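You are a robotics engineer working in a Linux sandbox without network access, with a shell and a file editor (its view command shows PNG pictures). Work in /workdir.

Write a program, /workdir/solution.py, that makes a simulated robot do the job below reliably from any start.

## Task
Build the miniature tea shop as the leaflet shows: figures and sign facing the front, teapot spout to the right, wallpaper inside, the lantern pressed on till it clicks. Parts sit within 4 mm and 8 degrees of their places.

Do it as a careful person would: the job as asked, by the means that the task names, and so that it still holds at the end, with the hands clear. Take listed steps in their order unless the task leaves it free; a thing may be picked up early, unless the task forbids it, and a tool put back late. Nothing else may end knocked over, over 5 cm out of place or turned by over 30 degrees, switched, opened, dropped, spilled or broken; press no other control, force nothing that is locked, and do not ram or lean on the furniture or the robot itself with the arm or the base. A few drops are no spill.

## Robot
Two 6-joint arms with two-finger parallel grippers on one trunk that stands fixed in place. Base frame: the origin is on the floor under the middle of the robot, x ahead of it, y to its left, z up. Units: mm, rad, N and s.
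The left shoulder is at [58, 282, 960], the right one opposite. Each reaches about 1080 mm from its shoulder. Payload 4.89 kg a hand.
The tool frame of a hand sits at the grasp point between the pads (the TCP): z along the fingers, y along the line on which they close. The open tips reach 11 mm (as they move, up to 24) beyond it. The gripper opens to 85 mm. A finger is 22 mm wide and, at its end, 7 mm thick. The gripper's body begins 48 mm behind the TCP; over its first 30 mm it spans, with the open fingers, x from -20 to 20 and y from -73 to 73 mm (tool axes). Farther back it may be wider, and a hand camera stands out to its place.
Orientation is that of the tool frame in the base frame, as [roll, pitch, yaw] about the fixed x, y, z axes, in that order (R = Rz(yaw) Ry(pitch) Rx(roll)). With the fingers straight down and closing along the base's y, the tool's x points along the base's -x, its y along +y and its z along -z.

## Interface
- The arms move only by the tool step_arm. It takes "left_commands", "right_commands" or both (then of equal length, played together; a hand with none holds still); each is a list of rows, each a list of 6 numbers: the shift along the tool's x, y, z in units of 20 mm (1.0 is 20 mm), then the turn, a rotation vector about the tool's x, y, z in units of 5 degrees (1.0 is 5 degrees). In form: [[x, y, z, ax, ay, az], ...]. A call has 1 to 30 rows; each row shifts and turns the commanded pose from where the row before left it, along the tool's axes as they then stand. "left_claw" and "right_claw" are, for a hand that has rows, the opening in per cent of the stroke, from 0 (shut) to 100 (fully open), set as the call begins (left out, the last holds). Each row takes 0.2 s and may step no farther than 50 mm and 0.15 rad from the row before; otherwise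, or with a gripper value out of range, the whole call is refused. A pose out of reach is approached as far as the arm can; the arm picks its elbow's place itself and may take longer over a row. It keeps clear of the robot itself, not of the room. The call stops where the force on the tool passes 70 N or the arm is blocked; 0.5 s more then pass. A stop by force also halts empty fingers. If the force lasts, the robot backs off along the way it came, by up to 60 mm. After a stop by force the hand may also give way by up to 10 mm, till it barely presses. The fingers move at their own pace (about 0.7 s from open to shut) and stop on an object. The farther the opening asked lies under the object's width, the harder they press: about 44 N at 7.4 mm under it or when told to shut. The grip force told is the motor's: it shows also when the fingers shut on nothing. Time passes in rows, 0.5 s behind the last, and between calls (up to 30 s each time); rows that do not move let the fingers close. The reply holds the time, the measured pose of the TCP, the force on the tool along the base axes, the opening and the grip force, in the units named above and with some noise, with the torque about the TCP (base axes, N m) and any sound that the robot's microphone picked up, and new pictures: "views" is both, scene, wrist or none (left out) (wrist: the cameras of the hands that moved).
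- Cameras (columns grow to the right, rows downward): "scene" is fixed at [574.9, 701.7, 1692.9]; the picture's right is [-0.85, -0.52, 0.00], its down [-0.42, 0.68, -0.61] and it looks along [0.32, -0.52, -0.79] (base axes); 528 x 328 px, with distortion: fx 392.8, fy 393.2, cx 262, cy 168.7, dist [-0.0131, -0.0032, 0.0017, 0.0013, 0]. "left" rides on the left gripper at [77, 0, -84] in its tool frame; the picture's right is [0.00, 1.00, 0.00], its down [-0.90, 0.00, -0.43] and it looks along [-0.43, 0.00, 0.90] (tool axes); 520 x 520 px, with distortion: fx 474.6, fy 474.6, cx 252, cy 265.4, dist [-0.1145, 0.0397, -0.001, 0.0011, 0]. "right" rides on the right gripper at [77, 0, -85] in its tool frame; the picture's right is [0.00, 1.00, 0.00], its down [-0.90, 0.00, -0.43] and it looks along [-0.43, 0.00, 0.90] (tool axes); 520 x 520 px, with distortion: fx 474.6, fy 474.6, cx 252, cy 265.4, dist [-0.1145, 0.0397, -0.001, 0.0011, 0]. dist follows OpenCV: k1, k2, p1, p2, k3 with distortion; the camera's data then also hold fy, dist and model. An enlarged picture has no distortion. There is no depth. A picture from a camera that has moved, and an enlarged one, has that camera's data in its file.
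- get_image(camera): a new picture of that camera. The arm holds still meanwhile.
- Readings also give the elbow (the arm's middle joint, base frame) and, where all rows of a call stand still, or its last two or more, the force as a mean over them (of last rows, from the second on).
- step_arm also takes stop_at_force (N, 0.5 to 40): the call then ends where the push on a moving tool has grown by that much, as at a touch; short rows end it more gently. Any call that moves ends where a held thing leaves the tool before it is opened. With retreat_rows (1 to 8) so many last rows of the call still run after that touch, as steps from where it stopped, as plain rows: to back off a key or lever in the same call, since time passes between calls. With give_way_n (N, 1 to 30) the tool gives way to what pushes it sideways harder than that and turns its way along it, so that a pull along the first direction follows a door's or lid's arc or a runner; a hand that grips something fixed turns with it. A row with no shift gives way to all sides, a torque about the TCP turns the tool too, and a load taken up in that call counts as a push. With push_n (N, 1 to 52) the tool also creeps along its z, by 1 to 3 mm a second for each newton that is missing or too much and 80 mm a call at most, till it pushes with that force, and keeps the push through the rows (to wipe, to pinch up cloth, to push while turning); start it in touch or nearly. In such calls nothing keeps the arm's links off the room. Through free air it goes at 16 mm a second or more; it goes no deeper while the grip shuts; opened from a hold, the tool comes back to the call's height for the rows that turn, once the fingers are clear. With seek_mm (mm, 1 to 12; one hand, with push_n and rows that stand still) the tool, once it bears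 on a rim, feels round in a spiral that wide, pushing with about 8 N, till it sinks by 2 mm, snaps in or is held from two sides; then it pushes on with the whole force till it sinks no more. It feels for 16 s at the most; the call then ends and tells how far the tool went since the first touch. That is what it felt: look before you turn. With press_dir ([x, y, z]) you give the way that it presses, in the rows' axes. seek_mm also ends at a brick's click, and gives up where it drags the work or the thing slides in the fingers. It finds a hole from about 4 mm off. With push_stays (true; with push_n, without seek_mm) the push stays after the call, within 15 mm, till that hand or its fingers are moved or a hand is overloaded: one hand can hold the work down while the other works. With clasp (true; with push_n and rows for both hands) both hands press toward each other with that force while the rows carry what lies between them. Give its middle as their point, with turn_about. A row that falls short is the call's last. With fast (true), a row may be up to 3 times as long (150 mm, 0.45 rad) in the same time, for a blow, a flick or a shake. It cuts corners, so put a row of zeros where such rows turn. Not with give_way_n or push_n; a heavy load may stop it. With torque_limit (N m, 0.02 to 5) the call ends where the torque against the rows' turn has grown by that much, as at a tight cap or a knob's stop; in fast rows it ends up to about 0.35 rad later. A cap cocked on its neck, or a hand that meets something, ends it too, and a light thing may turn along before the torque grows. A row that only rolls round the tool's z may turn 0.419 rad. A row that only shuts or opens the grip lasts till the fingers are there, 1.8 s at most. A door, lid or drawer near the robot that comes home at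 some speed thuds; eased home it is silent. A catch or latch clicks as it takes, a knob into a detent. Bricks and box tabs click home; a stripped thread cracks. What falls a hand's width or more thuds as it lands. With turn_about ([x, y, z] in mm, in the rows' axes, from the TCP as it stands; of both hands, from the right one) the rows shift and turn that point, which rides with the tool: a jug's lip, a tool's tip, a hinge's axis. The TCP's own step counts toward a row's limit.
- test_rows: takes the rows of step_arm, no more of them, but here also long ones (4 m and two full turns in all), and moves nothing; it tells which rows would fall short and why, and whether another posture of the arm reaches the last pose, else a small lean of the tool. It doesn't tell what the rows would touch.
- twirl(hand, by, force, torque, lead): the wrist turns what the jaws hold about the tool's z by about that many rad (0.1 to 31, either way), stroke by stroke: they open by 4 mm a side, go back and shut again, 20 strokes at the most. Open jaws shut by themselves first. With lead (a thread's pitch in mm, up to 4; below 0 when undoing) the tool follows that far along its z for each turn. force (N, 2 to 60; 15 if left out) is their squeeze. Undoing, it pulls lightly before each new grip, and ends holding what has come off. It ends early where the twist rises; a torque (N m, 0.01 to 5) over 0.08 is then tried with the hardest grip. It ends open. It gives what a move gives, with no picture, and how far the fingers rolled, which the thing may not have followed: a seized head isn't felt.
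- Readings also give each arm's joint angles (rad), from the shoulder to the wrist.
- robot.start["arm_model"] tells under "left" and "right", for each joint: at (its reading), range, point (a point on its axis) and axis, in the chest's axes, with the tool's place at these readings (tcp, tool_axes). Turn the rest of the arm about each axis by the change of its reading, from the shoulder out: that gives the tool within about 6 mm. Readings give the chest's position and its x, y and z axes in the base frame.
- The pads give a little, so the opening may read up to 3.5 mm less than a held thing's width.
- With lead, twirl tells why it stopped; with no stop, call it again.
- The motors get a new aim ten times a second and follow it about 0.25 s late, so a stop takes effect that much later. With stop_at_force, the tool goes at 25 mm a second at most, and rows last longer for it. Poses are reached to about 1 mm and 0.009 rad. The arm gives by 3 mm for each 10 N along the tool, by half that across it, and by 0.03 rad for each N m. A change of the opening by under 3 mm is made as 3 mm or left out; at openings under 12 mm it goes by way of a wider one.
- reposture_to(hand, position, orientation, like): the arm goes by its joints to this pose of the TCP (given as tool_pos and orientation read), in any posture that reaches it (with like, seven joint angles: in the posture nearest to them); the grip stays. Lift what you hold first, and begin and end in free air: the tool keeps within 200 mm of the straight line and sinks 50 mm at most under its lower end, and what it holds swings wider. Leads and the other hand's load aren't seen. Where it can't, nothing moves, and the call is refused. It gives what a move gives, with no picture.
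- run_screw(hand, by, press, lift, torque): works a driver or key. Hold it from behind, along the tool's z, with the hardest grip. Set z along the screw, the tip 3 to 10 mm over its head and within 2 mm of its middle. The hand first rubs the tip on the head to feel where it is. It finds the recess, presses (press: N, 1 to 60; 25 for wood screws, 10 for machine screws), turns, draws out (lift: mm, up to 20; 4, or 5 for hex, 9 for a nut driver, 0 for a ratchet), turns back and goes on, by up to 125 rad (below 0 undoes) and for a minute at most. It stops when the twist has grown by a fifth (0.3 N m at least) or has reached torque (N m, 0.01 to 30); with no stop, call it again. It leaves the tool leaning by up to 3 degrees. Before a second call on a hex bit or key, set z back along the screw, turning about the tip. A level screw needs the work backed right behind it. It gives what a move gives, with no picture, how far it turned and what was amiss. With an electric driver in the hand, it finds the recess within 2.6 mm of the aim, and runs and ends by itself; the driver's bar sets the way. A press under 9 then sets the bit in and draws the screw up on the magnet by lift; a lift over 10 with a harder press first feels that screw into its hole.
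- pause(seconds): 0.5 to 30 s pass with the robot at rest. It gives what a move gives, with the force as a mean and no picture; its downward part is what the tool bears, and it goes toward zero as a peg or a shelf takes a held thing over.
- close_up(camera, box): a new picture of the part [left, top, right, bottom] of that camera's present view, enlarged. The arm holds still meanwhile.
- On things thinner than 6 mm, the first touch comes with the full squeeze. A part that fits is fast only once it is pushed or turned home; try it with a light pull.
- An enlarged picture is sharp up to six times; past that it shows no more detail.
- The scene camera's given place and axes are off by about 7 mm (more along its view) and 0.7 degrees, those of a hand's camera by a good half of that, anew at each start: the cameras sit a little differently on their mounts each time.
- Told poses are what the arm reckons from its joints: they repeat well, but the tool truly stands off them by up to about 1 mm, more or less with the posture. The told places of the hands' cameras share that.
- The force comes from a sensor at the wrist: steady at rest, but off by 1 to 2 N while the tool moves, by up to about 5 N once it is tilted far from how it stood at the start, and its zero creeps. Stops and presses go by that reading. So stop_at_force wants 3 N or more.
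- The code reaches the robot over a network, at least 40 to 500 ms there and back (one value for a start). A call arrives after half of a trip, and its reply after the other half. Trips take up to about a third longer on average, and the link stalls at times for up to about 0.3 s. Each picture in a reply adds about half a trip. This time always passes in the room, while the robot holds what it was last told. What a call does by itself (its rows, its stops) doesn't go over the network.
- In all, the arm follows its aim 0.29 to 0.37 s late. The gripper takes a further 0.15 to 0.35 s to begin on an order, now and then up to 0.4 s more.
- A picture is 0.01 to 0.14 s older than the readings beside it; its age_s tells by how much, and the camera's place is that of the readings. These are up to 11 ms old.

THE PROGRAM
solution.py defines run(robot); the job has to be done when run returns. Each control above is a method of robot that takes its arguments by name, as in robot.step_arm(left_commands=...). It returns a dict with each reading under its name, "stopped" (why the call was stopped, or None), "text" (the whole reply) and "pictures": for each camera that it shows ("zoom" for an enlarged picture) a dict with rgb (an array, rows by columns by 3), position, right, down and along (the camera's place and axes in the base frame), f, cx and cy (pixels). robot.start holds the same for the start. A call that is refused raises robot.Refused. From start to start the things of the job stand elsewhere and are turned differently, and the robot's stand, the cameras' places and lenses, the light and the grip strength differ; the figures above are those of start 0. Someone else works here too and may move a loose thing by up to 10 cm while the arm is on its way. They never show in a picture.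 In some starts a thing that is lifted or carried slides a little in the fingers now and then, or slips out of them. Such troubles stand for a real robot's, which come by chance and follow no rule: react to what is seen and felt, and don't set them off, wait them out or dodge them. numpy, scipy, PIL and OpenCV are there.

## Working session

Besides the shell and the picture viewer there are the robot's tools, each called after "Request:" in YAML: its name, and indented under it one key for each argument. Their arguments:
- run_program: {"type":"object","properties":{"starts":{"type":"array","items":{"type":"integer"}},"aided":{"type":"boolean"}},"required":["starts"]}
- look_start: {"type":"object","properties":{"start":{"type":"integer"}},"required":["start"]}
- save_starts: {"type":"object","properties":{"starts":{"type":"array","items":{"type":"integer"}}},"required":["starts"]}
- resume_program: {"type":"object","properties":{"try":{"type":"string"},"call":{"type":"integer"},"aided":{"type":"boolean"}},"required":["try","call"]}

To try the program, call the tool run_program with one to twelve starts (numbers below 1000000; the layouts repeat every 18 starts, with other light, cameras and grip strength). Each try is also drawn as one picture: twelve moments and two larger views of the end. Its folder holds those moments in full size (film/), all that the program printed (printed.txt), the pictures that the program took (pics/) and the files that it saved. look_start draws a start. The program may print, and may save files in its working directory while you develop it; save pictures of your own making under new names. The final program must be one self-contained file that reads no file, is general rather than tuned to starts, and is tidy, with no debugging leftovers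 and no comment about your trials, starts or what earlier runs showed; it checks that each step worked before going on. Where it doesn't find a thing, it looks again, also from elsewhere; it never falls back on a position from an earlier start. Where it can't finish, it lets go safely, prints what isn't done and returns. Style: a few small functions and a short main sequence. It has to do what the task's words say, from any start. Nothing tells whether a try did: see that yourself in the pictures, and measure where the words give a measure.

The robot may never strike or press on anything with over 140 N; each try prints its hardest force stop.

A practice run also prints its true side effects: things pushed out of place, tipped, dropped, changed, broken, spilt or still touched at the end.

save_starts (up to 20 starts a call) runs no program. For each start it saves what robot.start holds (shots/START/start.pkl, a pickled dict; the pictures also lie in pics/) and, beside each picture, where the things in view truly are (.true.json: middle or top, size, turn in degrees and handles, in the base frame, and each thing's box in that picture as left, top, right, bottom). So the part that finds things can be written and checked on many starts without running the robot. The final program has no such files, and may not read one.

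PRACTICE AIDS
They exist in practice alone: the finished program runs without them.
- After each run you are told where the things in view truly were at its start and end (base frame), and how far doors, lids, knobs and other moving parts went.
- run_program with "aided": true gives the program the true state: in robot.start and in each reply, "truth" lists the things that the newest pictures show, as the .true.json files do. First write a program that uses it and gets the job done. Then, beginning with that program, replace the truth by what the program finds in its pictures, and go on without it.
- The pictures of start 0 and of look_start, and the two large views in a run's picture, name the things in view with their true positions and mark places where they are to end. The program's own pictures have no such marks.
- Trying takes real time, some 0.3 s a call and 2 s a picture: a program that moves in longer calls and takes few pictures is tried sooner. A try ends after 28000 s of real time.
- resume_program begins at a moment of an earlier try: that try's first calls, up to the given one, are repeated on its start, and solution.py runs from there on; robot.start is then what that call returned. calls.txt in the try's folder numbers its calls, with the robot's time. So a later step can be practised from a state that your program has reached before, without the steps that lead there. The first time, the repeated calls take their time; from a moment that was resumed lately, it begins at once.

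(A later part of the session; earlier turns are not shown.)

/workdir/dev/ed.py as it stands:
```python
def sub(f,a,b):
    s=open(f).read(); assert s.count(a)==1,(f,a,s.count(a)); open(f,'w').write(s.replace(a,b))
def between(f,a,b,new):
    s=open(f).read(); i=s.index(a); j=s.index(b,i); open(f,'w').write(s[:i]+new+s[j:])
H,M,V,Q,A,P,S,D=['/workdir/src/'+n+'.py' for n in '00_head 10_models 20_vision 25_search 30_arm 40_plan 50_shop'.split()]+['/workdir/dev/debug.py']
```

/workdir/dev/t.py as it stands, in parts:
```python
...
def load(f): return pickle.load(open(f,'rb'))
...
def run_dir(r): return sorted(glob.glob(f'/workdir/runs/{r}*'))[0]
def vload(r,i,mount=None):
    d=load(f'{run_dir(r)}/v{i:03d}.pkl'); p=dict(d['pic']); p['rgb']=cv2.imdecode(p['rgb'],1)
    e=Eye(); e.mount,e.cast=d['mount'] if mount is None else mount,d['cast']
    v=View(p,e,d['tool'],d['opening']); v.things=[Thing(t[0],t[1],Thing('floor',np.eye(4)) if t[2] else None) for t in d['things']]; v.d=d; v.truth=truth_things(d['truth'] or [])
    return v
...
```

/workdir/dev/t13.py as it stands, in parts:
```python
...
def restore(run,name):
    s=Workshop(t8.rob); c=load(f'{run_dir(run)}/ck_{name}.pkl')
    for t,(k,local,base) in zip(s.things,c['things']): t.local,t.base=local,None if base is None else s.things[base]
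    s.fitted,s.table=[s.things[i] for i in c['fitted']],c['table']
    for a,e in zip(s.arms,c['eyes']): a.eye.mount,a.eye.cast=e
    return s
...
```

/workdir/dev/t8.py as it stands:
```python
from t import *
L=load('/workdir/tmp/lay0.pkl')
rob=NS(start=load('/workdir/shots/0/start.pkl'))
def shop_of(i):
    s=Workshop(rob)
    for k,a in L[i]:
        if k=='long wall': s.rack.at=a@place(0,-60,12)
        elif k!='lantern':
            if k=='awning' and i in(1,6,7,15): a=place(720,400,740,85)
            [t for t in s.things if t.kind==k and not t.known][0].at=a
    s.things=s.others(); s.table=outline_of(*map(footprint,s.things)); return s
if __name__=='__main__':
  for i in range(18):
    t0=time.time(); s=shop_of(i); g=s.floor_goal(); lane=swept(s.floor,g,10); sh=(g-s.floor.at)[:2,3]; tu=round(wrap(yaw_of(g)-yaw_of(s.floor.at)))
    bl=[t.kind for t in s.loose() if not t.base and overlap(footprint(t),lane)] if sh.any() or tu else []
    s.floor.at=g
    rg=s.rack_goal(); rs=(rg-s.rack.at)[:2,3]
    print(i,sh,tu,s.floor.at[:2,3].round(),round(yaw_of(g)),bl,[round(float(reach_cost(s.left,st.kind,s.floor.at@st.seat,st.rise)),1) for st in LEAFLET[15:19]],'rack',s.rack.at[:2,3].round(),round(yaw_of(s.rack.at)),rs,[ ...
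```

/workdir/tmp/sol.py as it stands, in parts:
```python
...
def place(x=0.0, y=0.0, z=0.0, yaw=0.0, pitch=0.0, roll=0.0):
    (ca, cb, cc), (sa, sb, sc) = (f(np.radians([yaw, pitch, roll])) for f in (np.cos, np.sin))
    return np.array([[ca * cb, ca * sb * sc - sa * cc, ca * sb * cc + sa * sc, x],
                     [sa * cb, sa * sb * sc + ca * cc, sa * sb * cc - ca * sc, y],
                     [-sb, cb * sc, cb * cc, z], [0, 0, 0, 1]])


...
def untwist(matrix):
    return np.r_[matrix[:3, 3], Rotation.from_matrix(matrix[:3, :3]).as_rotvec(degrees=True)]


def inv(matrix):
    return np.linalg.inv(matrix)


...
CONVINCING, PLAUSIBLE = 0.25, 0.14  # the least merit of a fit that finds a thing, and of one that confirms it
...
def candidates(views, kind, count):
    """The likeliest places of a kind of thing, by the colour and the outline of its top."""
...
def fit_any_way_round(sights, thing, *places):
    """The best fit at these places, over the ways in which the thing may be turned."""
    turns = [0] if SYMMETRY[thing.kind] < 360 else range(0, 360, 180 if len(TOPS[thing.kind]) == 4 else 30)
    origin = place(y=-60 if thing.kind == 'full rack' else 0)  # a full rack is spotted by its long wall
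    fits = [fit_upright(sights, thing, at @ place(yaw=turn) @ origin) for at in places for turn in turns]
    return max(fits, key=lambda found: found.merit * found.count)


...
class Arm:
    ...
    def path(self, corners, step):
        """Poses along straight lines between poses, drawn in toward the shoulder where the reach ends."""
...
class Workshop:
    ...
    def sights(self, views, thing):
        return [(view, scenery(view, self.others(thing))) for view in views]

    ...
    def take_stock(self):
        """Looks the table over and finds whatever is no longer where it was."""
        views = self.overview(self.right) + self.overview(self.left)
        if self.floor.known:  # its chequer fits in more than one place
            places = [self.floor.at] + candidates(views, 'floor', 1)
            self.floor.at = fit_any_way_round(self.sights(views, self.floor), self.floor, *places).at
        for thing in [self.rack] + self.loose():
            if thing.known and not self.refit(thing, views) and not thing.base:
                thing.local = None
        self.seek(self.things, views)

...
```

```bash
cd /workdir; sed -n 291,560p src/50_shop.py; cat dev/debug.py dev/build.sh dev/sum.py dev/t17.py
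```

```text
            if support:
                goal = self.inspect(arm, load, support, again) @ seat
            arrived = holds(plan) and self.lower(arm, load, goal, engage)
            if not holds(plan):
                raise Trouble(f'the {load.thing.kind} slipped out of the fingers')
            if arrived:
                return
            arm.lift((goal @ inv(load.held) - arm.aim)[2, 3] + engage + 25, step=4)
        raise Trouble(f'the {load.thing.kind} does not go into its place')

    def put_back(self, load, plan):
        """Returns a load to where it was taken from; failing that, sets it down under the hand."""
        thing = load.thing
        try:
            self.deliver(load, plan, thing.at, thing.base, RACK_SLOT if thing.base else 0)
        except Trouble:
            if holds(plan):
                plan.arm.lift(-3 * HOVER, step=5, stop_at_force=5)
        self.let_go(plan)

    def confirm(self, thing, arm):
        """Makes sure that a thing stands where it was put: at a glance if it is round, else from several sides."""
        meant = thing.local
        if SYMMETRY[thing.kind] or not (self.refit(thing, [arm.look()]) and sits(thing.kind, thing.local, meant)):
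            thing.local = meant
            self.study(thing)
        if thing.base:
            if not sits(thing.kind, thing.local, meant):
                raise Trouble(f'the {thing.kind} does not sit right')
            thing.local = meant

    def carry(self, thing, plan, step=None):
        """Moves a thing by a plan, to a spot on the table or into a step's seat."""
        support = step and self.support(step)
        seat = inv(support.at) @ plan.goal if step else plan.goal
        load = self.take(thing, plan)
        try:
            self.deliver(load, plan, plan.goal, *((support, step.engage, step.berth) if step else ()))
        except Trouble:
            if holds(plan):
                self.put_back(load, plan)
            raise
        self.let_go(plan)
        thing.local, thing.base = seat, support
        self.confirm(thing, plan.arm)

    # ---- making room and getting within reach

    def free_places(self, thing, keep_off):
        """Places on the table with room for the thing and the fingers, each with a cost."""
        taken, places = [footprint(other) for other in self.others(thing)] + list(keep_off), []
        yaws = [yaw_of(thing.at), *range(0, SYMMETRY[thing.kind], 45)]
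        shapes = [footprint(Thing(thing.kind, place(yaw=yaw))) for yaw in yaws]
        widened = [[outline_of(shape, margin=margin) for margin in (10, 16, 24, 32)] for shape in shapes]
        radius, low, high = np.linalg.norm(widened[0][-1], axis=1).max(), self.table.min(0), self.table.max(0)
        for spot in np.float32(list(product(np.arange(low[0], high[0], 15), np.arange(low[1], high[1], 15)))):
            gaps = [distance_to(other, spot) for other in taken]
            if distance_to(self.table, spot) > -12 or min(gaps) < 25:
                continue
            around = [other for other, gap in zip(taken, gaps) if gap < radius]
            for yaw, shape, wider in zip(yaws, shapes, widened):
                room = sum(not any(overlap(outline + spot, other) for other in around) for outline in wider)
                if room and max(distance_to(self.table, spot + corner / 2) for corner in shape[::len(shape) // 4]) < 5:
                    cost = np.linalg.norm(spot - thing.at[:2, 3]) / 300 + 0.1 * (yaw != yaws[0]) - 0.4 * room
                    places.append((cost, place(*spot, TABLE, yaw)))
        return places

    def relay_plan(self, thing, step=None, keep_off=()):
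        """A plan that puts a thing on a free spot; with a step, one from where it can be taken to its seat."""
        before, after = Terrain(self.others()), Terrain(self.others(thing))
        seat, arms = step and self.support(step).at @ step.seat, [self.nearest_arm(thing.at[:2, 3])]
        if step:
            arms.append(min(self.arms, key=lambda arm: reach_cost(arm, thing.kind, seat)))

        def handiness(entry):
            return entry[0] + max(0, max(np.linalg.norm(arm.base - entry[1][:2, 3]) for arm in arms) - 860) / 40

        for _, goal in sorted(self.free_places(thing, keep_off), key=handiness)[:400:3]:
            plan = best_plan(self.arms, thing, goal, before, after)
            onward = plan and step and best_plan(self.arms, Thing(thing.kind, plan.goal), seat, after, after, step.rise)
            if plan and (not step or onward and onward.cost < ROUGH):
                return plan
        raise Trouble(f'there is no way to move the {thing.kind}')

    def slide(self, slab, handle, goal):
        """Clears the way, then draws the floor or the rack over the table by something fixed in it."""
        if footprint_shift(slab, goal) < 8:
            return
        lane = swept(slab, goal, 10)
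        for thing in self.loose():
            if not thing.base and overlap(footprint(thing), lane):
                self.orient(thing)
                self.carry(thing, self.relay_plan(thing, keep_off=[lane]))
        plan = best_plan(self.arms, handle, goal @ inv(slab.at) @ handle.at, Terrain(self.others()), Terrain([]))
        if not plan:
            raise Trouble(f'there is no grip to draw the {slab.kind} by')
        self.seize(handle, plan)
        arm, start = plan.arm, plan.arm.tool
        arm.follow([at @ inv(slab.at) @ arm.aim for at in stages(slab.at, goal, 30)[1:]], stop_at_force=25)
        slab.at = upright(arm.tool @ inv(start) @ slab.at, slab.at[2, 3])
        self.let_go(plan)
        self.study(slab)
        if footprint_shift(slab, goal) > 15:
            raise Trouble(f'the {slab.kind} did not come along')

    def wall_cost(self, rack, floor):
        """How hard it is to bring the remaining walls from the rack to the floor, with those at these places."""
        return sum(3 * reach_cost(self.left, step.kind, rack @ place(x, y, -RACK_SLOT), floor @ step.seat)
                   for step, (_, x, y) in list(zip(WALLS, RACKED))[3 - len(self.loose('long wall', 'short wall')):])

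    def floor_goal(self):
        """The place for the floor that has all seats within reach, with the least to be cleared away."""
        loose = [(footprint(thing), 4 if thing.kind == 'awning' else 1) for thing in self.loose() if not thing.base]
        drawn = place(-110) @ self.rack.at
        rack, rack_lane = footprint(self.rack), swept(self.rack, drawn, 5)
        gap = min(6, min(distance_to(a, corner) for a, b in permutations([rack, footprint(self.floor)])
                         for corner in b) - 1)
        best = (np.inf, self.floor.at)
        for x, y, turn in product(range(0, -221, -10), range(-120, 121, 15), (0, -14, 14, -28, 28)):
            moved, stays = Thing('floor', place(x, y) @ self.floor.at @ place(yaw=turn)), x == y == turn == 0
            shape, lane = footprint(moved), swept(self.floor, moved.at, 10)
            if not stays and (overlap(swept(self.floor, moved.at, gap), rack)
                              or lane[:, 0].min() < self.table[:, 0].min() - 10):
                continue
            cost = 3 * overlap(shape, rack_lane) + (not stays) * (
                1 + np.hypot(x, y) / 300 + abs(turn) / 30 + sum(n for other, n in loose if overlap(other, lane)))
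            for step in FURNISHINGS:
                beyond = np.linalg.norm(self.right.base - (moved.at @ step.seat)[:2, 3]) - 890
                cost += min(1.5, (max(beyond, 0) / 130) ** 2)
            if cost < best[0]:
                cost += self.wall_cost(drawn, moved.at) + 3 * reach_cost(self.left, 'awning', moved.at @ AWNING.seat)
            if cost < best[0]:
                best = (cost, moved.at)
        return best[1]

    def rack_goal(self):
        """The place for the rack that has the walls within reach."""
        best = (np.inf, self.rack.at)
        for x, y in product(range(0, -171, -10), range(-30, 91, 15)):
            goal, stays = place(x, y) @ self.rack.at, x == y == 0
            if not stays and overlap(swept(self.rack, goal, 5), footprint(self.floor)):
                continue
            blocked = any(overlap(swept(self.rack, goal, 10), footprint(thing)) for thing in self.loose('awning'))
            cost = (not stays) * (1 + np.hypot(x, y) / 300 + 3 * blocked)
            cost += self.wall_cost(goal, self.floor.at)
            if cost < best[0]:
                best = (cost, goal)
        return best[1]

    # ---- the steps

    def fetch_floor(self):
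        self.slide(self.floor, self.floor, self.floor_goal())

    def move_rack(self, goal=None):
        self.slide(self.rack, self.loose('sign')[0], self.rack_goal() if goal is None else goal)

    def direct_plan(self, thing, step):
        plan = best_plan(self.arms, thing, self.support(step).at @ step.seat, Terrain(self.others()),
                         Terrain(self.others(thing)), step.rise)
        return plan if plan and plan.cost < ROUGH else None

    def install(self, step):
        thing = self.loose(step.kind)[0]
        self.orient(thing)
        if thing.base is self.rack and not self.direct_plan(thing, step):
            self.move_rack()
        elif not self.direct_plan(thing, step):
            self.carry(thing, self.relay_plan(thing, step))
        plan = self.direct_plan(thing, step)
        if not plan:
            raise Trouble(f'there is no grip that brings the {thing.kind} to its seat')
        for arm in self.arms:
            arm.heard.clear()
        self.carry(thing, plan, step)
        self.fitted.append(thing)

    def press_lantern(self):
        """Presses on the lantern's cap with the shut finger tips, harder and harder, till it clicks."""
        cap = apply(next(thing for thing in self.fitted if thing.kind == 'lantern').at, (0, 0, 28))
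        poses = np.array([hand_pose(*cap, yaw, tilt) @ place(-9 * np.sign(tilt), 0, -tip_reach(0))
                          for tilt in TILTS for yaw in range(0, 360, 20)])
        costs = [Terrain(self.others()).costs(arm, raised(poses, 4), (0,)) + np.arange(len(poses)) / 30
                 for arm in self.arms]
        side, index = np.unravel_index(np.argmin(costs), np.shape(costs))
        arm, pose = self.arms[side], poses[index]
        self.park(self.partner(arm))
        self.travel(arm, raised(pose, 30), opening=0)
        arm.go(raised(pose, -3), step=3, stop_at_force=5)
        for force in (15, 25, 35, 45, 52):
            if not self.clicked:
                arm.press(force)
        arm.lift(HOVER, step=10)
        if not self.clicked:
            raise Trouble('the lantern did not click')

    @property
    def clicked(self):
        return any(word in sound for arm in self.arms for sound in arm.heard for word in ('snap', 'click'))

    def withdraw(self):
        """Takes the hands up from the work and aside; one may have to wait for the other."""
        for arm in self.arms:
            if arm.tool[2, 3] < TABLE + 200:
                arm.lift(HOVER, step=15)
        for arm in self.arms * 2:
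            with suppress(Trouble):
                self.park(arm)

    def attempt(self, action, *arguments):
        """Does one part of the job; after a mishap it looks the table over and begins that part again."""
        for tries_left in reversed(range(TRIES)):
            try:
                if tries_left < TRIES - 1 and self.table is not None:
                    self.take_stock()
                return action(*arguments)
            except Trouble as trouble:
                print(f'Mishap: {trouble}.')
                self.withdraw()
                if not tries_left:
                    raise


def holds(plan):
    return plan.width - 4.5 < plan.arm.opening < plan.width + 3


def sits(kind, at, meant, shift=3.0, angle=5.0):
    """Whether a thing's foot is within the shift, and its turn and lean are within the angle, of what is meant."""
    off, foot = inv(meant) @ at, foot_of(kind)
    turn = wrap(yaw_of(off), SYMMETRY[kind]) if SYMMETRY[kind] else 0
    return np.linalg.norm(apply(off, foot) - foot, axis=1).max() < shift and max(abs(turn), lean_of(off)) < angle


def build(shop):
    shop.attempt(shop.survey)
    shop.attempt(shop.fetch_floor)
    for step in FURNISHINGS:
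        shop.attempt(shop.install, step)
    shop.attempt(shop.press_lantern)
    shop.attempt(shop.take_stock)
    rack_home = shop.rack.at
    shop.attempt(shop.move_rack)
    for step in WALLS:
        shop.attempt(shop.install, step)
    shop.attempt(shop.move_rack, rack_home)
    shop.attempt(shop.install, AWNING)
    shop.attempt(shop.install, SIGN)


def run(robot):
    shop = Workshop(robot)
    try:
        build(shop)
    except (Trouble, robot.Refused) as trouble:
        print(f'Stopped: {trouble}. Not fitted: {", ".join(thing.kind for thing in shop.loose())}.')
    shop.withdraw()


# ======== dev harness ========
import pickle, sys, time, traceback, copy, os
np.set_printoptions(suppress=True, precision=1, linewidth=220)
_log = open('log.txt', 'w')
_S = dict(calls=0, pics=[], shop=None, depth=0, truth=None, t=0)
def LOG(*a):
    print(f"[{_S['calls']}|{_S['t']:.0f}]" + ' ' * _S['depth'], *a, file=_log, flush=True)
def _fmt(v):
    if isinstance(v, Thing): return f'{v.kind}{_fmt(v.at) if v.known else None}'
    if isinstance(v, Load): return 'L' + str(np.r_[v.held[:3, 3]].round(1))
    if isinstance(v, Arm): return v.name
    if isinstance(v, Step): return v.kind
    if isinstance(v, Plan):
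        g = Rotation.from_matrix((v.grip @ DOWN)[:3, :3]).as_euler('xyz', degrees=True)
        return f'Plan({v.cost:.1f} {v.arm.name} w{v.width} yaw{g[2]:.0f} tilt{-g[1]:.0f} x{v.grip[0,3]:.0f} ->{_fmt(v.goal)})'
    if isinstance(v, np.ndarray) and v.shape == (4, 4): return f'({v[0,3]:.1f},{v[1,3]:.1f},{v[2,3]:.1f},{yaw_of(v):.1f})'
    if isinstance(v, (list, tuple)): return '[' + ','.join(_fmt(x) for x in v[:22]) + ']'
    if isinstance(v, (float, np.floating)): return f'{v:.2f}'
    if isinstance(v, (View, Terrain, Eye, Workshop)): return type(v).__name__[0]
    if isinstance(v, np.ndarray) and v.size > 6: return 'arr'
    return str(v)
class _Robot:
    def __init__(s, r): s.r, s.start, s.Refused = r, r.start, r.Refused
    def __getattr__(s, n):
        f = getattr(s.r, n)
        def g(**k):
            r = f(**k); _S['calls'] += 1; _S['t'] = r.get('time_s', _S['t'])
            if r.get('truth'): _S['tr'] = r['truth']
            if r.get('pictures'): _S['truth'] = r.get('truth'); _S['pic'] = list(r['pictures'].values())[0]
            odd = [l for l in r['text'].split('\n') if l and not l.startswith(('left', 'right', 'time', 'chest'))]
            h = 'left' if 'left_commands' in k else 'right'
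            extra = {a: b for a, b in k.items() if 'commands' not in a and a != 'press_dir'}
            if n == 'step_arm' and (r['stopped'] or odd or 'push_n' in k or extra.get(h + '_claw') == 0):
                tail = [l for l in r['text'].split('\n') if l and not l.startswith(('left', 'right', 'time', 'chest'))]
                LOG('  ~', h, extra, 'pos', r[h + '_tool_pos'], 'F', r[h + '_force'], 'T', r[h + '_wrist_torque'], 'open', r[h + '_opening'], ' | '.join(tail).replace('the commanded pose', 'cp').replace('the force on the tool changed by as much as was asked; cp now lies on the row\'s line, as far along as the tool got', 'touch')[:260])
            return r
        return g
def _trace(owner, name, result=True):
    f = getattr(owner, name) if owner else globals()[name]
    def g(*a, **k):
        args = [x for x in a if not isinstance(x, Workshop)]
        if result != 'only': LOG(name, *map(_fmt, args), *[f'{x}={_fmt(y)}' for x, y in k.items()])
        _S['depth'] += 1
        try: r = f(*a, **k)
        except Trouble as e:
            if not getattr(e, 'seen', 0): LOG('!! TROUBLE', e); e.seen = 1
            raise
        finally: _S['depth'] -= 1
        if result == 'only': LOG(name, *map(_fmt, args), '=', _fmt(r))
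        elif result and r is not None: LOG(' =', _fmt(r))
        return r
    if owner: setattr(owner, name, g)
    else: globals()[name] = g
for _n in TRACE.split():
    if hasattr(Workshop, _n.rstrip('=')): _trace(Workshop, _n.rstrip('='), 'only' if _n.endswith('=') else True)
    elif _n.rstrip('=') in globals(): _trace(None, _n.rstrip('='), 'only' if _n.endswith('=') else True)
_look = Arm.look
def _look2(arm):
    v = _look(arm); shop = _S['shop']; fr = sys._getframe(1); names = []
    while fr and len(names) < 8: names.append(fr.f_code.co_name); fr = fr.f_back
    names = [n for n in names if n not in ('g', '<listcomp>')]
    pic = dict(_S['pic']); pic['rgb'] = cv2.imencode('.png', pic['rgb'])[1]
    pickle.dump(dict(pic=pic, hand=arm.name, tool=arm.tool, opening=arm.opening, mount=arm.eye.mount, cast=arm.eye.cast, by=names, truth=_S['truth'], calls=_S['calls'],
                     things=[(t.kind, t.at, t.pieces is not MODELS[t.kind]) for t in shop.others()]), open(f'v{len(_S["pics"]):03d}.pkl', 'wb'))
    LOG(f'  pic v{len(_S["pics"]):03d}', arm.name, names[0]); _S['pics'].append(1)
    _check_truth(shop)
    return v
Arm.look = _look2
_init = Workshop.__init__
def _init2(shop, robot):
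    _init(shop, robot); _S['shop'] = shop
Workshop.__init__ = _init2
def _checkpoint(shop, name):
    ix = lambda t: shop.things.index(t) if t in shop.things else None
    pickle.dump(dict(things=[(t.kind, t.local, ix(t.base)) for t in shop.things], fitted=[ix(t) for t in shop.fitted], table=shop.table,
                     eyes=[(a.eye.mount, a.eye.cast) for a in shop.arms], calls=_S['calls']), open(f'ck_{name}.pkl', 'wb'))
    LOG('checkpoint', name)
def _restore(robot, f):
    shop, c = Workshop(robot), pickle.load(open(f, 'rb'))
    for t, (k, local, base) in zip(shop.things, c['things']): t.local, t.base = local, None if base is None else shop.things[base]
    shop.fitted, shop.table = [shop.things[i] for i in c['fitted']], c['table']
    for a, e in zip(shop.arms, c['eyes']): a.eye.mount, a.eye.cast = e
    _S['calls'] = c['calls']
    return shop
_KIND={'shop floor':'floor','tea urn':'urn','cat figure':'cat','frog figure':'frog','rabbit figure':'rabbit','striped awning':'awning','shop sign':'sign','slotted wall block':'rack'}
def _kind(t):
    k = t['name'].replace('miniature ', '').replace('small ', ''); return _KIND.get(k, k)
def _mid(kind, at):
    p = apply(at, corners_of(kind)); return (p.min(0) + p.max(0)) / 2
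def _true_off(kind, at):
    c = [t for t in _S['truth'] or [] if _kind(t) == kind]
    if not c: return None
    t = min(c, key=lambda t: np.linalg.norm(_mid(kind, at) - t['centre']))
    return np.r_[t['centre'] - _mid(kind, at), wrap(t['yaw'] - yaw_of(at), SYMMETRY[kind] or 1e-3), t['tilt']]
def _check_truth(shop):
    for th in shop.others():
        if th is _S.get('carried') or shop.table is None or th.kind in ('stool', 'short wall') and sum(_kind(t) == th.kind for t in _S['truth'] or []) < 2: continue
        o = _true_off(th.kind, th.at)
        if o is not None and (abs(o[:3]).max() > 9 or o[4] > 5):
            if np.abs(_S.setdefault('told', {}).get(id(th), 0) - o).max() > 6: LOG('MOVED', _fmt(th), o)
            _S['told'][id(th)] = o
_take = Workshop.take
def _take2(shop, thing, plan):
    _S['carried'] = thing; return _take(shop, thing, plan)
Workshop.take = _take2
_confirm = Workshop.confirm
def _confirm2(shop, thing, arm):
    _S['carried'] = None; meant = thing.at
    try: _confirm(shop, thing, arm)
    finally: LOG('  placed', thing.kind, 'true-meant', _true_off(thing.kind, meant))
Workshop.confirm = _confirm2
_sits = sits
def sits(kind, at, meant, *a):
    r = _sits(kind, at, meant, *a)
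    if not a: LOG('  sits', kind, r, untwist(inv(meant) @ at))
    return r
_inspect, _locate, _in_hand = Workshop.inspect, Workshop.locate, Workshop.in_hand
def _spy(f, store):
    def g(*a, **k):
        fit0, out = globals()['fit'], []
        def spy(*a, **k): out.append(fit0(*a, **k)); return out[-1]
        globals()['fit'] = spy
        try: r = f(*a, **k)
        finally: globals()['fit'] = fit0; _S.setdefault(store, []).append(round(max(o[1] for o in out), 2))
        _S[store + 'r'] = _S.get(store + 'r', []) + [r]
        return r
    return g
Workshop.locate, Workshop.in_hand = _spy(_locate, 'loc'), _spy(_in_hand, 'inh')
def _inspect2(shop, arm, load, support, aside):
    old, oldheld, before = load.seen, load.held, support.at; _S.update(loc=[], inh=[], inhr=[])
    at = _inspect(shop, arm, load, support, aside)
    own = [] if load.thing.kind in SUNK else ['SLID' if load.seen is not old else 'still', untwist(inv(old) @ _S['inhr'][0])]
    LOG('  inspect', support.kind, untwist(inv(before) @ at), f"{_S['loc'][0]:.2f}", *own,
        *(['aside', untwist(inv(oldheld) @ load.held), _S['loc'][1:]] if len(_S['loc']) > 1 else []), _S['inh'], 'true', _true_off(load.thing.kind, arm.tool @ load.held))
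    return at
Workshop.inspect = _inspect2
_lower = Workshop.lower
def _lower2(shop, arm, load, goal, engage):
    r = _lower(shop, arm, load, goal, engage); LOG('  lowered', load.thing.kind, r, untwist(inv(goal) @ arm.tool @ load.held)); return r
Workshop.lower = _lower2
_fu = fit_upright
def fit_upright(*a, **k):
    r = _fu(*a, **k); _S['merit'] = r.merit; return r
_far = fit_any_way_round
def fit_any_way_round(sights, thing, *a):
    r = _far(sights, thing, *a)
    if sys._getframe(1).f_code.co_name in ('study', 'take_stock'): LOG('  way', thing.kind, f'm{r.merit:.2f}', untwist(inv(a[0]) @ r.at)[[0, 1, 5]], len(sights))
    return r
_refit = Workshop.refit
def _refit2(shop, thing, views):
    b = thing.at; r = _refit(shop, thing, views); d = untwist(inv(b) @ thing.at)
    if len(views) == 1 or not r or abs(d).max() > 3: LOG('  refit', _fmt(thing), f"m{_S['merit']:.2f} d{d[[0, 1, 5]]}" + ('' if r else ' FAILED'))
    return r
Workshop.refit = _refit2
_install = Workshop.install
def _install2(shop, step):
    _checkpoint(shop, len(shop.fitted)); return _install(shop, step)
Workshop.install = _install2
_survey = Workshop.survey
def _survey2(shop):
    _survey(shop); _checkpoint(shop, 's'); LOG('mounts', *[untwist(a.eye.mount).round(2).tolist() for a in shop.arms]); LOG(_fmt(shop.things))
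Workshop.survey = _survey2
_run = run
def run(robot):
    t0 = time.time()
    try: (globals().get('experiment') or _run)(_Robot(robot))
    except Exception:
        LOG(traceback.format_exc()); print(traceback.format_exc()[-500:])
    LOG('end; real', round(time.time() - t0))
#!/bin/bash
# build.sh            -> final file;  build.sh dev [experiment.py] -> with the logging harness
cd /workdir; cat src/*.py > solution.py
if [ "$1" = dev ]; then cat dev/trace.py dev/debug.py $2 >> solution.py; fi
python -m py_compile solution.py
import sys,glob,re
# sum.py RUNPREFIX... : only the odd lines of the logs
def nums(s): return [float(x) for x in re.findall(r'-?\d+\.?\d*',s)]
for pre in sys.argv[1:]:
  for d in sorted(glob.glob(f'/workdir/runs/{pre}*')):
    print('==',d.split('/')[-1]); cur=''; seen=None
    for l in open(d+'/log.txt'):
        l=re.sub(r' +',' ',l.rstrip()); l=re.sub(r'\.0\b','',l); l=re.sub(r'(\d)\.(?=[ \]])',r'\1',l); b=l.split('] ',1)[-1]; show=False
        if b.startswith(('install','slide','press_l')): cur=b.split('(')[0].replace('install ','')
        if 'TROUBLE' in b or b.startswith(('end;','take_stock','Traceback','MOVED')) or 'Error' in b: show=True
        elif b.startswith('~'):
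            if 'seek_mm' in b: show=True; l=l.split('~')[0]+'seek '+(re.search(r'touch: (\[.*?\])',b) or [0,'?'])[1]+b.split('):')[-1][:28]
            elif 'heard' in b: show=True; l=l.split('~')[0]+re.search(r'\{.*?\}',b)[0]+' '+b[b.index('heard'):][:40]
            elif 'stopped' in b and 'touch' not in b: show=True; l=l.split('~')[0]+b[b.index('stopped'):][:80]
        elif b.startswith('refit'):
            m=float(re.search(r' m(\d\.?\d*)',b)[1]); dd=nums(b.split(' d[')[1]); show=m<.22 or max(map(abs,dd[:2]))>2.2 or abs(dd[2])>3.5
        elif b.startswith('inspect'):
            n=nums(b); show='SLID' in b or n[6]<.6 or max(map(abs,n[:3]))>2.2 or 'aside' in b and max(map(abs,nums(b.split('aside')[1])[:6]))>1.6
        elif b.startswith('way'): n=nums(b); show=n[0]<.22 or max(map(abs,n[1:3]))>3.5 or abs(n[3])>5 or n[4]<3
        elif b.startswith('sits'): show='False' in b
        elif b.startswith('placed'): n=nums(b.split('meant')[1]); show=len(n)==5 and (n.__setitem__(2,n[2]+3*('cake' in b)) or max(map(abs,n[:3]))>2.9 or abs(n[3])>3.5 or n[4]>1)
        elif b.startswith('lowered'): show='False' in b or abs(nums(b)[2])>1.9
        if show: print(f'{cur}:',l[:200])
from t import *
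from t13 import restore
# in-hand multi-start on all inspections; floor re-finding
for r in ('019_start54','019_start57','019_start64'):
    prev=None; out=[]
    for f in sorted(glob.glob(run_dir(r)+'/v*.pkl')):
        d=load(f); i=int(f[-7:-4])
        if d['by'][0]=='take': prev=i
        if d['by'][0]!='inspect' or i!=prev+1: continue
        a,b=vload(r,prev),vload(r,i)
        th=min(a.things,key=lambda t:np.linalg.norm(apply(t.at,(0,0,HOLDS[t.kind][0].z if t.kind in HOLDS else 999))-a.tool[:3,3])+50*(t.kind=='floor'))
        if th.kind in SUNK: continue
        s=NS(others=lambda t:[x for x in a.things if x is not th])
        held=inv(a.tool)@th.at; t0=time.time()
        seen=Workshop.in_hand(s,[a],a.tool,th,held,(0,)); now=Workshop.in_hand(s,[b],b.tool,th,seen)
        if not sits(th.kind,now,seen,1.8,3): out.append(f'{th.kind} {untwist(inv(seen)@now)}')
        else: out.append(th.kind[:3])
    print(r,*out,round(time.time()-t0,1))
for r,ix,ck in (('019_start56',range(21,27),'s'),):
    s=restore(r,ck); vs=[vload(r,i) for i in ix]
    f=fit_any_way_round(s.sights(vs,s.floor),s.floor,s.floor.at,*candidates(vs,'floor',1)); print(f.at[:2,3],yaw_of(f.at),f.merit)
for r in ('019_start54','019_start57','019_start64'):
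    s=restore(r,15); ix=[int(f[-7:-4]) for f in sorted(glob.glob(run_dir(r)+'/v*.pkl')) if load(f)['by'][0]=='overview'][-6:]; vs=[vload(r,i) for i in ix]
    for sh in ((0,0),(37,-38),(19.7,20.5)):
        old=s.floor.at; s.floor.at=old@place(*sh)
        f=fit_any_way_round(s.sights(vs,s.floor),s.floor,s.floor.at,*candidates(vs,'floor',1)); print(r,untwist(inv(old)@f.at),round(f.merit,2)); s.floor.at=old
```

```bash
cd /workdir/dev; cat t13.py | head -30; cat t.py; cat > t18.py <<'EOF'
from t import *
from t13 import restore
for r in ('019_start54','019_start57','019_start64'):
    s=restore(r,15); ix=[int(f[-7:-4]) for f in sorted(glob.glob(run_dir(r)+'/v*.pkl')) if load(f)['by'][0]=='overview'][-6:]; vs=[vload(r,i) for i in ix]
    old=s.floor.at
    c=candidates(vs,'floor',3); print(r,ix,[untwist(inv(old)@a)[[0,1,5]].round() for a in c])
    for sh in ((0,0),(37,-38),(19.7,20.5)):
        s.floor.at=old@place(*sh)
        for p in [s.floor.at]+c:
            f=fit_any_way_round(s.sights(vs,s.floor),s.floor,p); print('   ',untwist(inv(old)@f.at)[[0,1,5]].round(1),round(f.merit,2),f.count,end='')
        print()
    s.floor.at=old
EOF
python t18.py
```

```text
from t import *
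import t8
def restore(run,name):
    s=Workshop(t8.rob); c=load(f'{run_dir(run)}/ck_{name}.pkl')
    for t,(k,local,base) in zip(s.things,c['things']): t.local,t.base=local,None if base is None else s.things[base]
    s.fitted,s.table=[s.things[i] for i in c['fitted']],c['table']
    for a,e in zip(s.arms,c['eyes']): a.eye.mount,a.eye.cast=e
    return s
if __name__=='__main__':
    s=restore('019_start54',17); th=s.loose('short wall')[0]; arm=s.left
    t156=vload('019_start54',156).tool; goal=vload('019_start54',157).tool
    held=inv(t156)@th.at; arm.aim=raised(t156,60)
    pts=np.vstack([hand_points(8),apply(inv(arm.aim),underside(Thing(th.kind,arm.aim@held)))])
    level=max(arm.aim[2,3],goal[2,3]); ends=[raised(p,level-p[2,3]) for p in (arm.aim,goal)]
    dip=Terrain(s.others(th),True).depths(arm.path(ends,8),pts)[-1].max(); print(dip)
    ends=[raised(p,max(0,dip+15)) for p in ends]
    P=arm.path([arm.aim,ends[0],ends[0],ends[1],ends[1],goal],35)
    d=Terrain(s.others(th)).depths(P,pts)
    for p,x,r in zip(P,d.T,np.array(posture(1,P)).T): print(arm.coordinates(p),x[[0,3]],r)
import sys, pickle, glob, time
from types import SimpleNamespace as NS
src=''.join(open(f).read() for f in sorted(glob.glob('/workdir/src/*.py')))
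open('/workdir/tmp/sol.py','w').write(src); sys.path.insert(0,'/workdir/tmp')
import sol
from sol import *
np.set_printoptions(suppress=True,precision=2,linewidth=200)
def load(f): return pickle.load(open(f,'rb'))
def toolof(r,h):
    a=np.degrees(r[h+'_orientation']); return place(*r[h+'_tool_pos'],a[2],a[1],a[0])
def oldview(f,eye=None):
    p=load(f); h=p['hand']; return View(p,eye or Eye(),toolof(p['reading'],h),p['reading'][h+'_opening'])
KIND={'shop floor':'floor','tea urn':'urn','cat figure':'cat','frog figure':'frog','rabbit figure':'rabbit','long wall':'long wall','short wall':'short wall','striped awning':'awning','shop sign':'sign','slotted wall block':'rack'}
def truth_things(truth):
    out=[]
    for t in truth:
        k=t['name'].replace('miniature ','').replace('small ',''); k=KIND.get(k,k)
        if k not in MODELS: continue
        z=762 if k in('floor','rack') else t['foot_top_z'][0]
        out.append(Thing(k,place(*t['centre'][:2],z,t['yaw'])))
    return out
def draw(view,things,behind=False,colour=(0,255,255),im=None,s=2):
    if im is None: im=cv2.resize(np.clip(view.rgb,0,255).astype(np.uint8)[...,::-1],None,fx=s,fy=s,interpolation=cv2.INTER_CUBIC)
    for t in things:
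        own=outlines(view,t.pieces,t.at)
        if not own: continue
        oth=scenery(view,[o for o in things if o is not t],behind)
        for p in edge_marks(view,own,oth)[1]:
            cv2.circle(im,tuple(int(round(v)) for v in (p+.5)*s-.5),0,colour,-1)
    return im
def crop(view,im,P,half,s=2,out=300):
    uv,d=view.project(np.array(P,float)); h=half*view.f/d*s; c=(uv+.5)*s
    k=out/(2*h); M=np.array([[-k,0,out/2+k*c[0]],[0,-k,out/2+k*c[1]]])
    return cv2.warpAffine(im,M,(out,out),flags=cv2.INTER_LINEAR)
def mont(ims,cols,f='/workdir/tmp/a.png'):
    ims=list(ims)
    while len(ims)%cols: ims.append(ims[0]*0)
    cv2.imwrite(f,np.vstack([np.hstack(ims[i:i+cols]) for i in range(0,len(ims),cols)]))
def run_dir(r): return sorted(glob.glob(f'/workdir/runs/{r}*'))[0]
def vload(r,i,mount=None):
    d=load(f'{run_dir(r)}/v{i:03d}.pkl'); p=dict(d['pic']); p['rgb']=cv2.imdecode(p['rgb'],1)
    e=Eye(); e.mount,e.cast=d['mount'] if mount is None else mount,d['cast']
    v=View(p,e,d['tool'],d['opening']); v.things=[Thing(t[0],t[1],Thing('floor',np.eye(4)) if t[2] else None) for t in d['things']]; v.d=d; v.truth=truth_things(d['truth'] or [])
    return v
def label(im,s):
    im=np.ascontiguousarray(im); cv2.putText(im,s,(3,14),0,.5,(0,255,255),1); return im
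019_start54 [129, 130, 131, 132, 133, 134] [array([  -1.,   -1., -180.]), array([-332.,  137.,  178.]), array([-129., -214.,  168.])]
    [ 0.  0. -0.] 0.53 2801    [ 0.  0. -0.] 0.53 2800    [-332.4  133.6   -1.3] 0.06 313    [-126.8 -217.   -10.1] 0.03 97
    [ 39.6 -41.   -0. ] 0.04 477    [-0. -0. -0.] 0.32 2476    [-332.4  133.6   -1.3] 0.06 313    [-126.6 -217.2  -10. ] 0.04 97
    [19.8 20.6  0. ] 0.08 840    [-0.   0.1 -0. ] 0.36 2225    [-332.4  133.6   -1.3] 0.06 313    [-126.8 -217.   -10.1] 0.03 97
019_start57 [117, 118, 119, 120, 121, 122] [array([202., 297., 162.]), array([ -1.,  -1., 180.]), array([244., 279., 160.])]
    [-0.  0. -0.] 0.48 2917    [199.6 299.2 -17.1] 0.06 477    [-0.  0. -0.] 0.48 2917    [243.9 279.7 -21.3] 0.04 407
    [ 39.3 -41.1   0. ] 0.04 552    [199.6 299.2 -17.1] 0.06 477    [0. 0. 0.] 0.28 2504    [243.9 279.7 -21.3] 0.04 407
    [19.6 20.5  0. ] 0.09 944    [199.6 299.2 -17.1] 0.06 477    [0. 0. 0.] 0.31 2242    [243.9 279.7 -21.3] 0.04 407
019_start64 [106, 107, 108, 109, 110, 111] [array([   0.,   -0., -179.]), array([-373.,  155.,  -94.]), array([-201., -287.,  -88.])]
    [-0. -0. -0.] 0.53 2747    [-0. -0. -0.] 0.53 2747    [-376.5  158.6   84. ] 0.05 343    [-206.  -285.9  -88.5] 0.08 490
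    [ 39.3 -41.   -0. ] 0.04 430    [ 0.1  0.  -0. ] 0.32 2235    [-376.5  158.6   84. ] 0.05 343    [-206.  -285.9  -88.5] 0.08 490
    [19.5 20.7  0. ] 0.08 798    [-0. -0. -0.] 0.35 2075    [-376.5  158.6   84. ] 0.05 343    [-206.  -285.9  -88.5] 0.08 490
```

```bash
cd /workdir; python - <<'EOF'
import sys; sys.path.insert(0,'dev')
from ed import *
sub(S,"""            places = [self.floor.at] + candidates(views, 'floor', 1)
            self.floor.at = fit_any_way_round(self.sights(views, self.floor), self.floor, *places).at
""","""            places = [self.floor.at] + candidates(views, 'floor', 3)
            found = fit_any_way_round(self.sights(views, self.floor), self.floor, *places)
            self.floor.local = found.at if found.merit > PLAUSIBLE else None
""")
EOF
cat dev/trace.py; bash dev/build.sh dev
```

```text
TRACE = 'install slide study seize take_stock press_lantern relay_plan= floor_goal= rack_goal= learn_mount='
```

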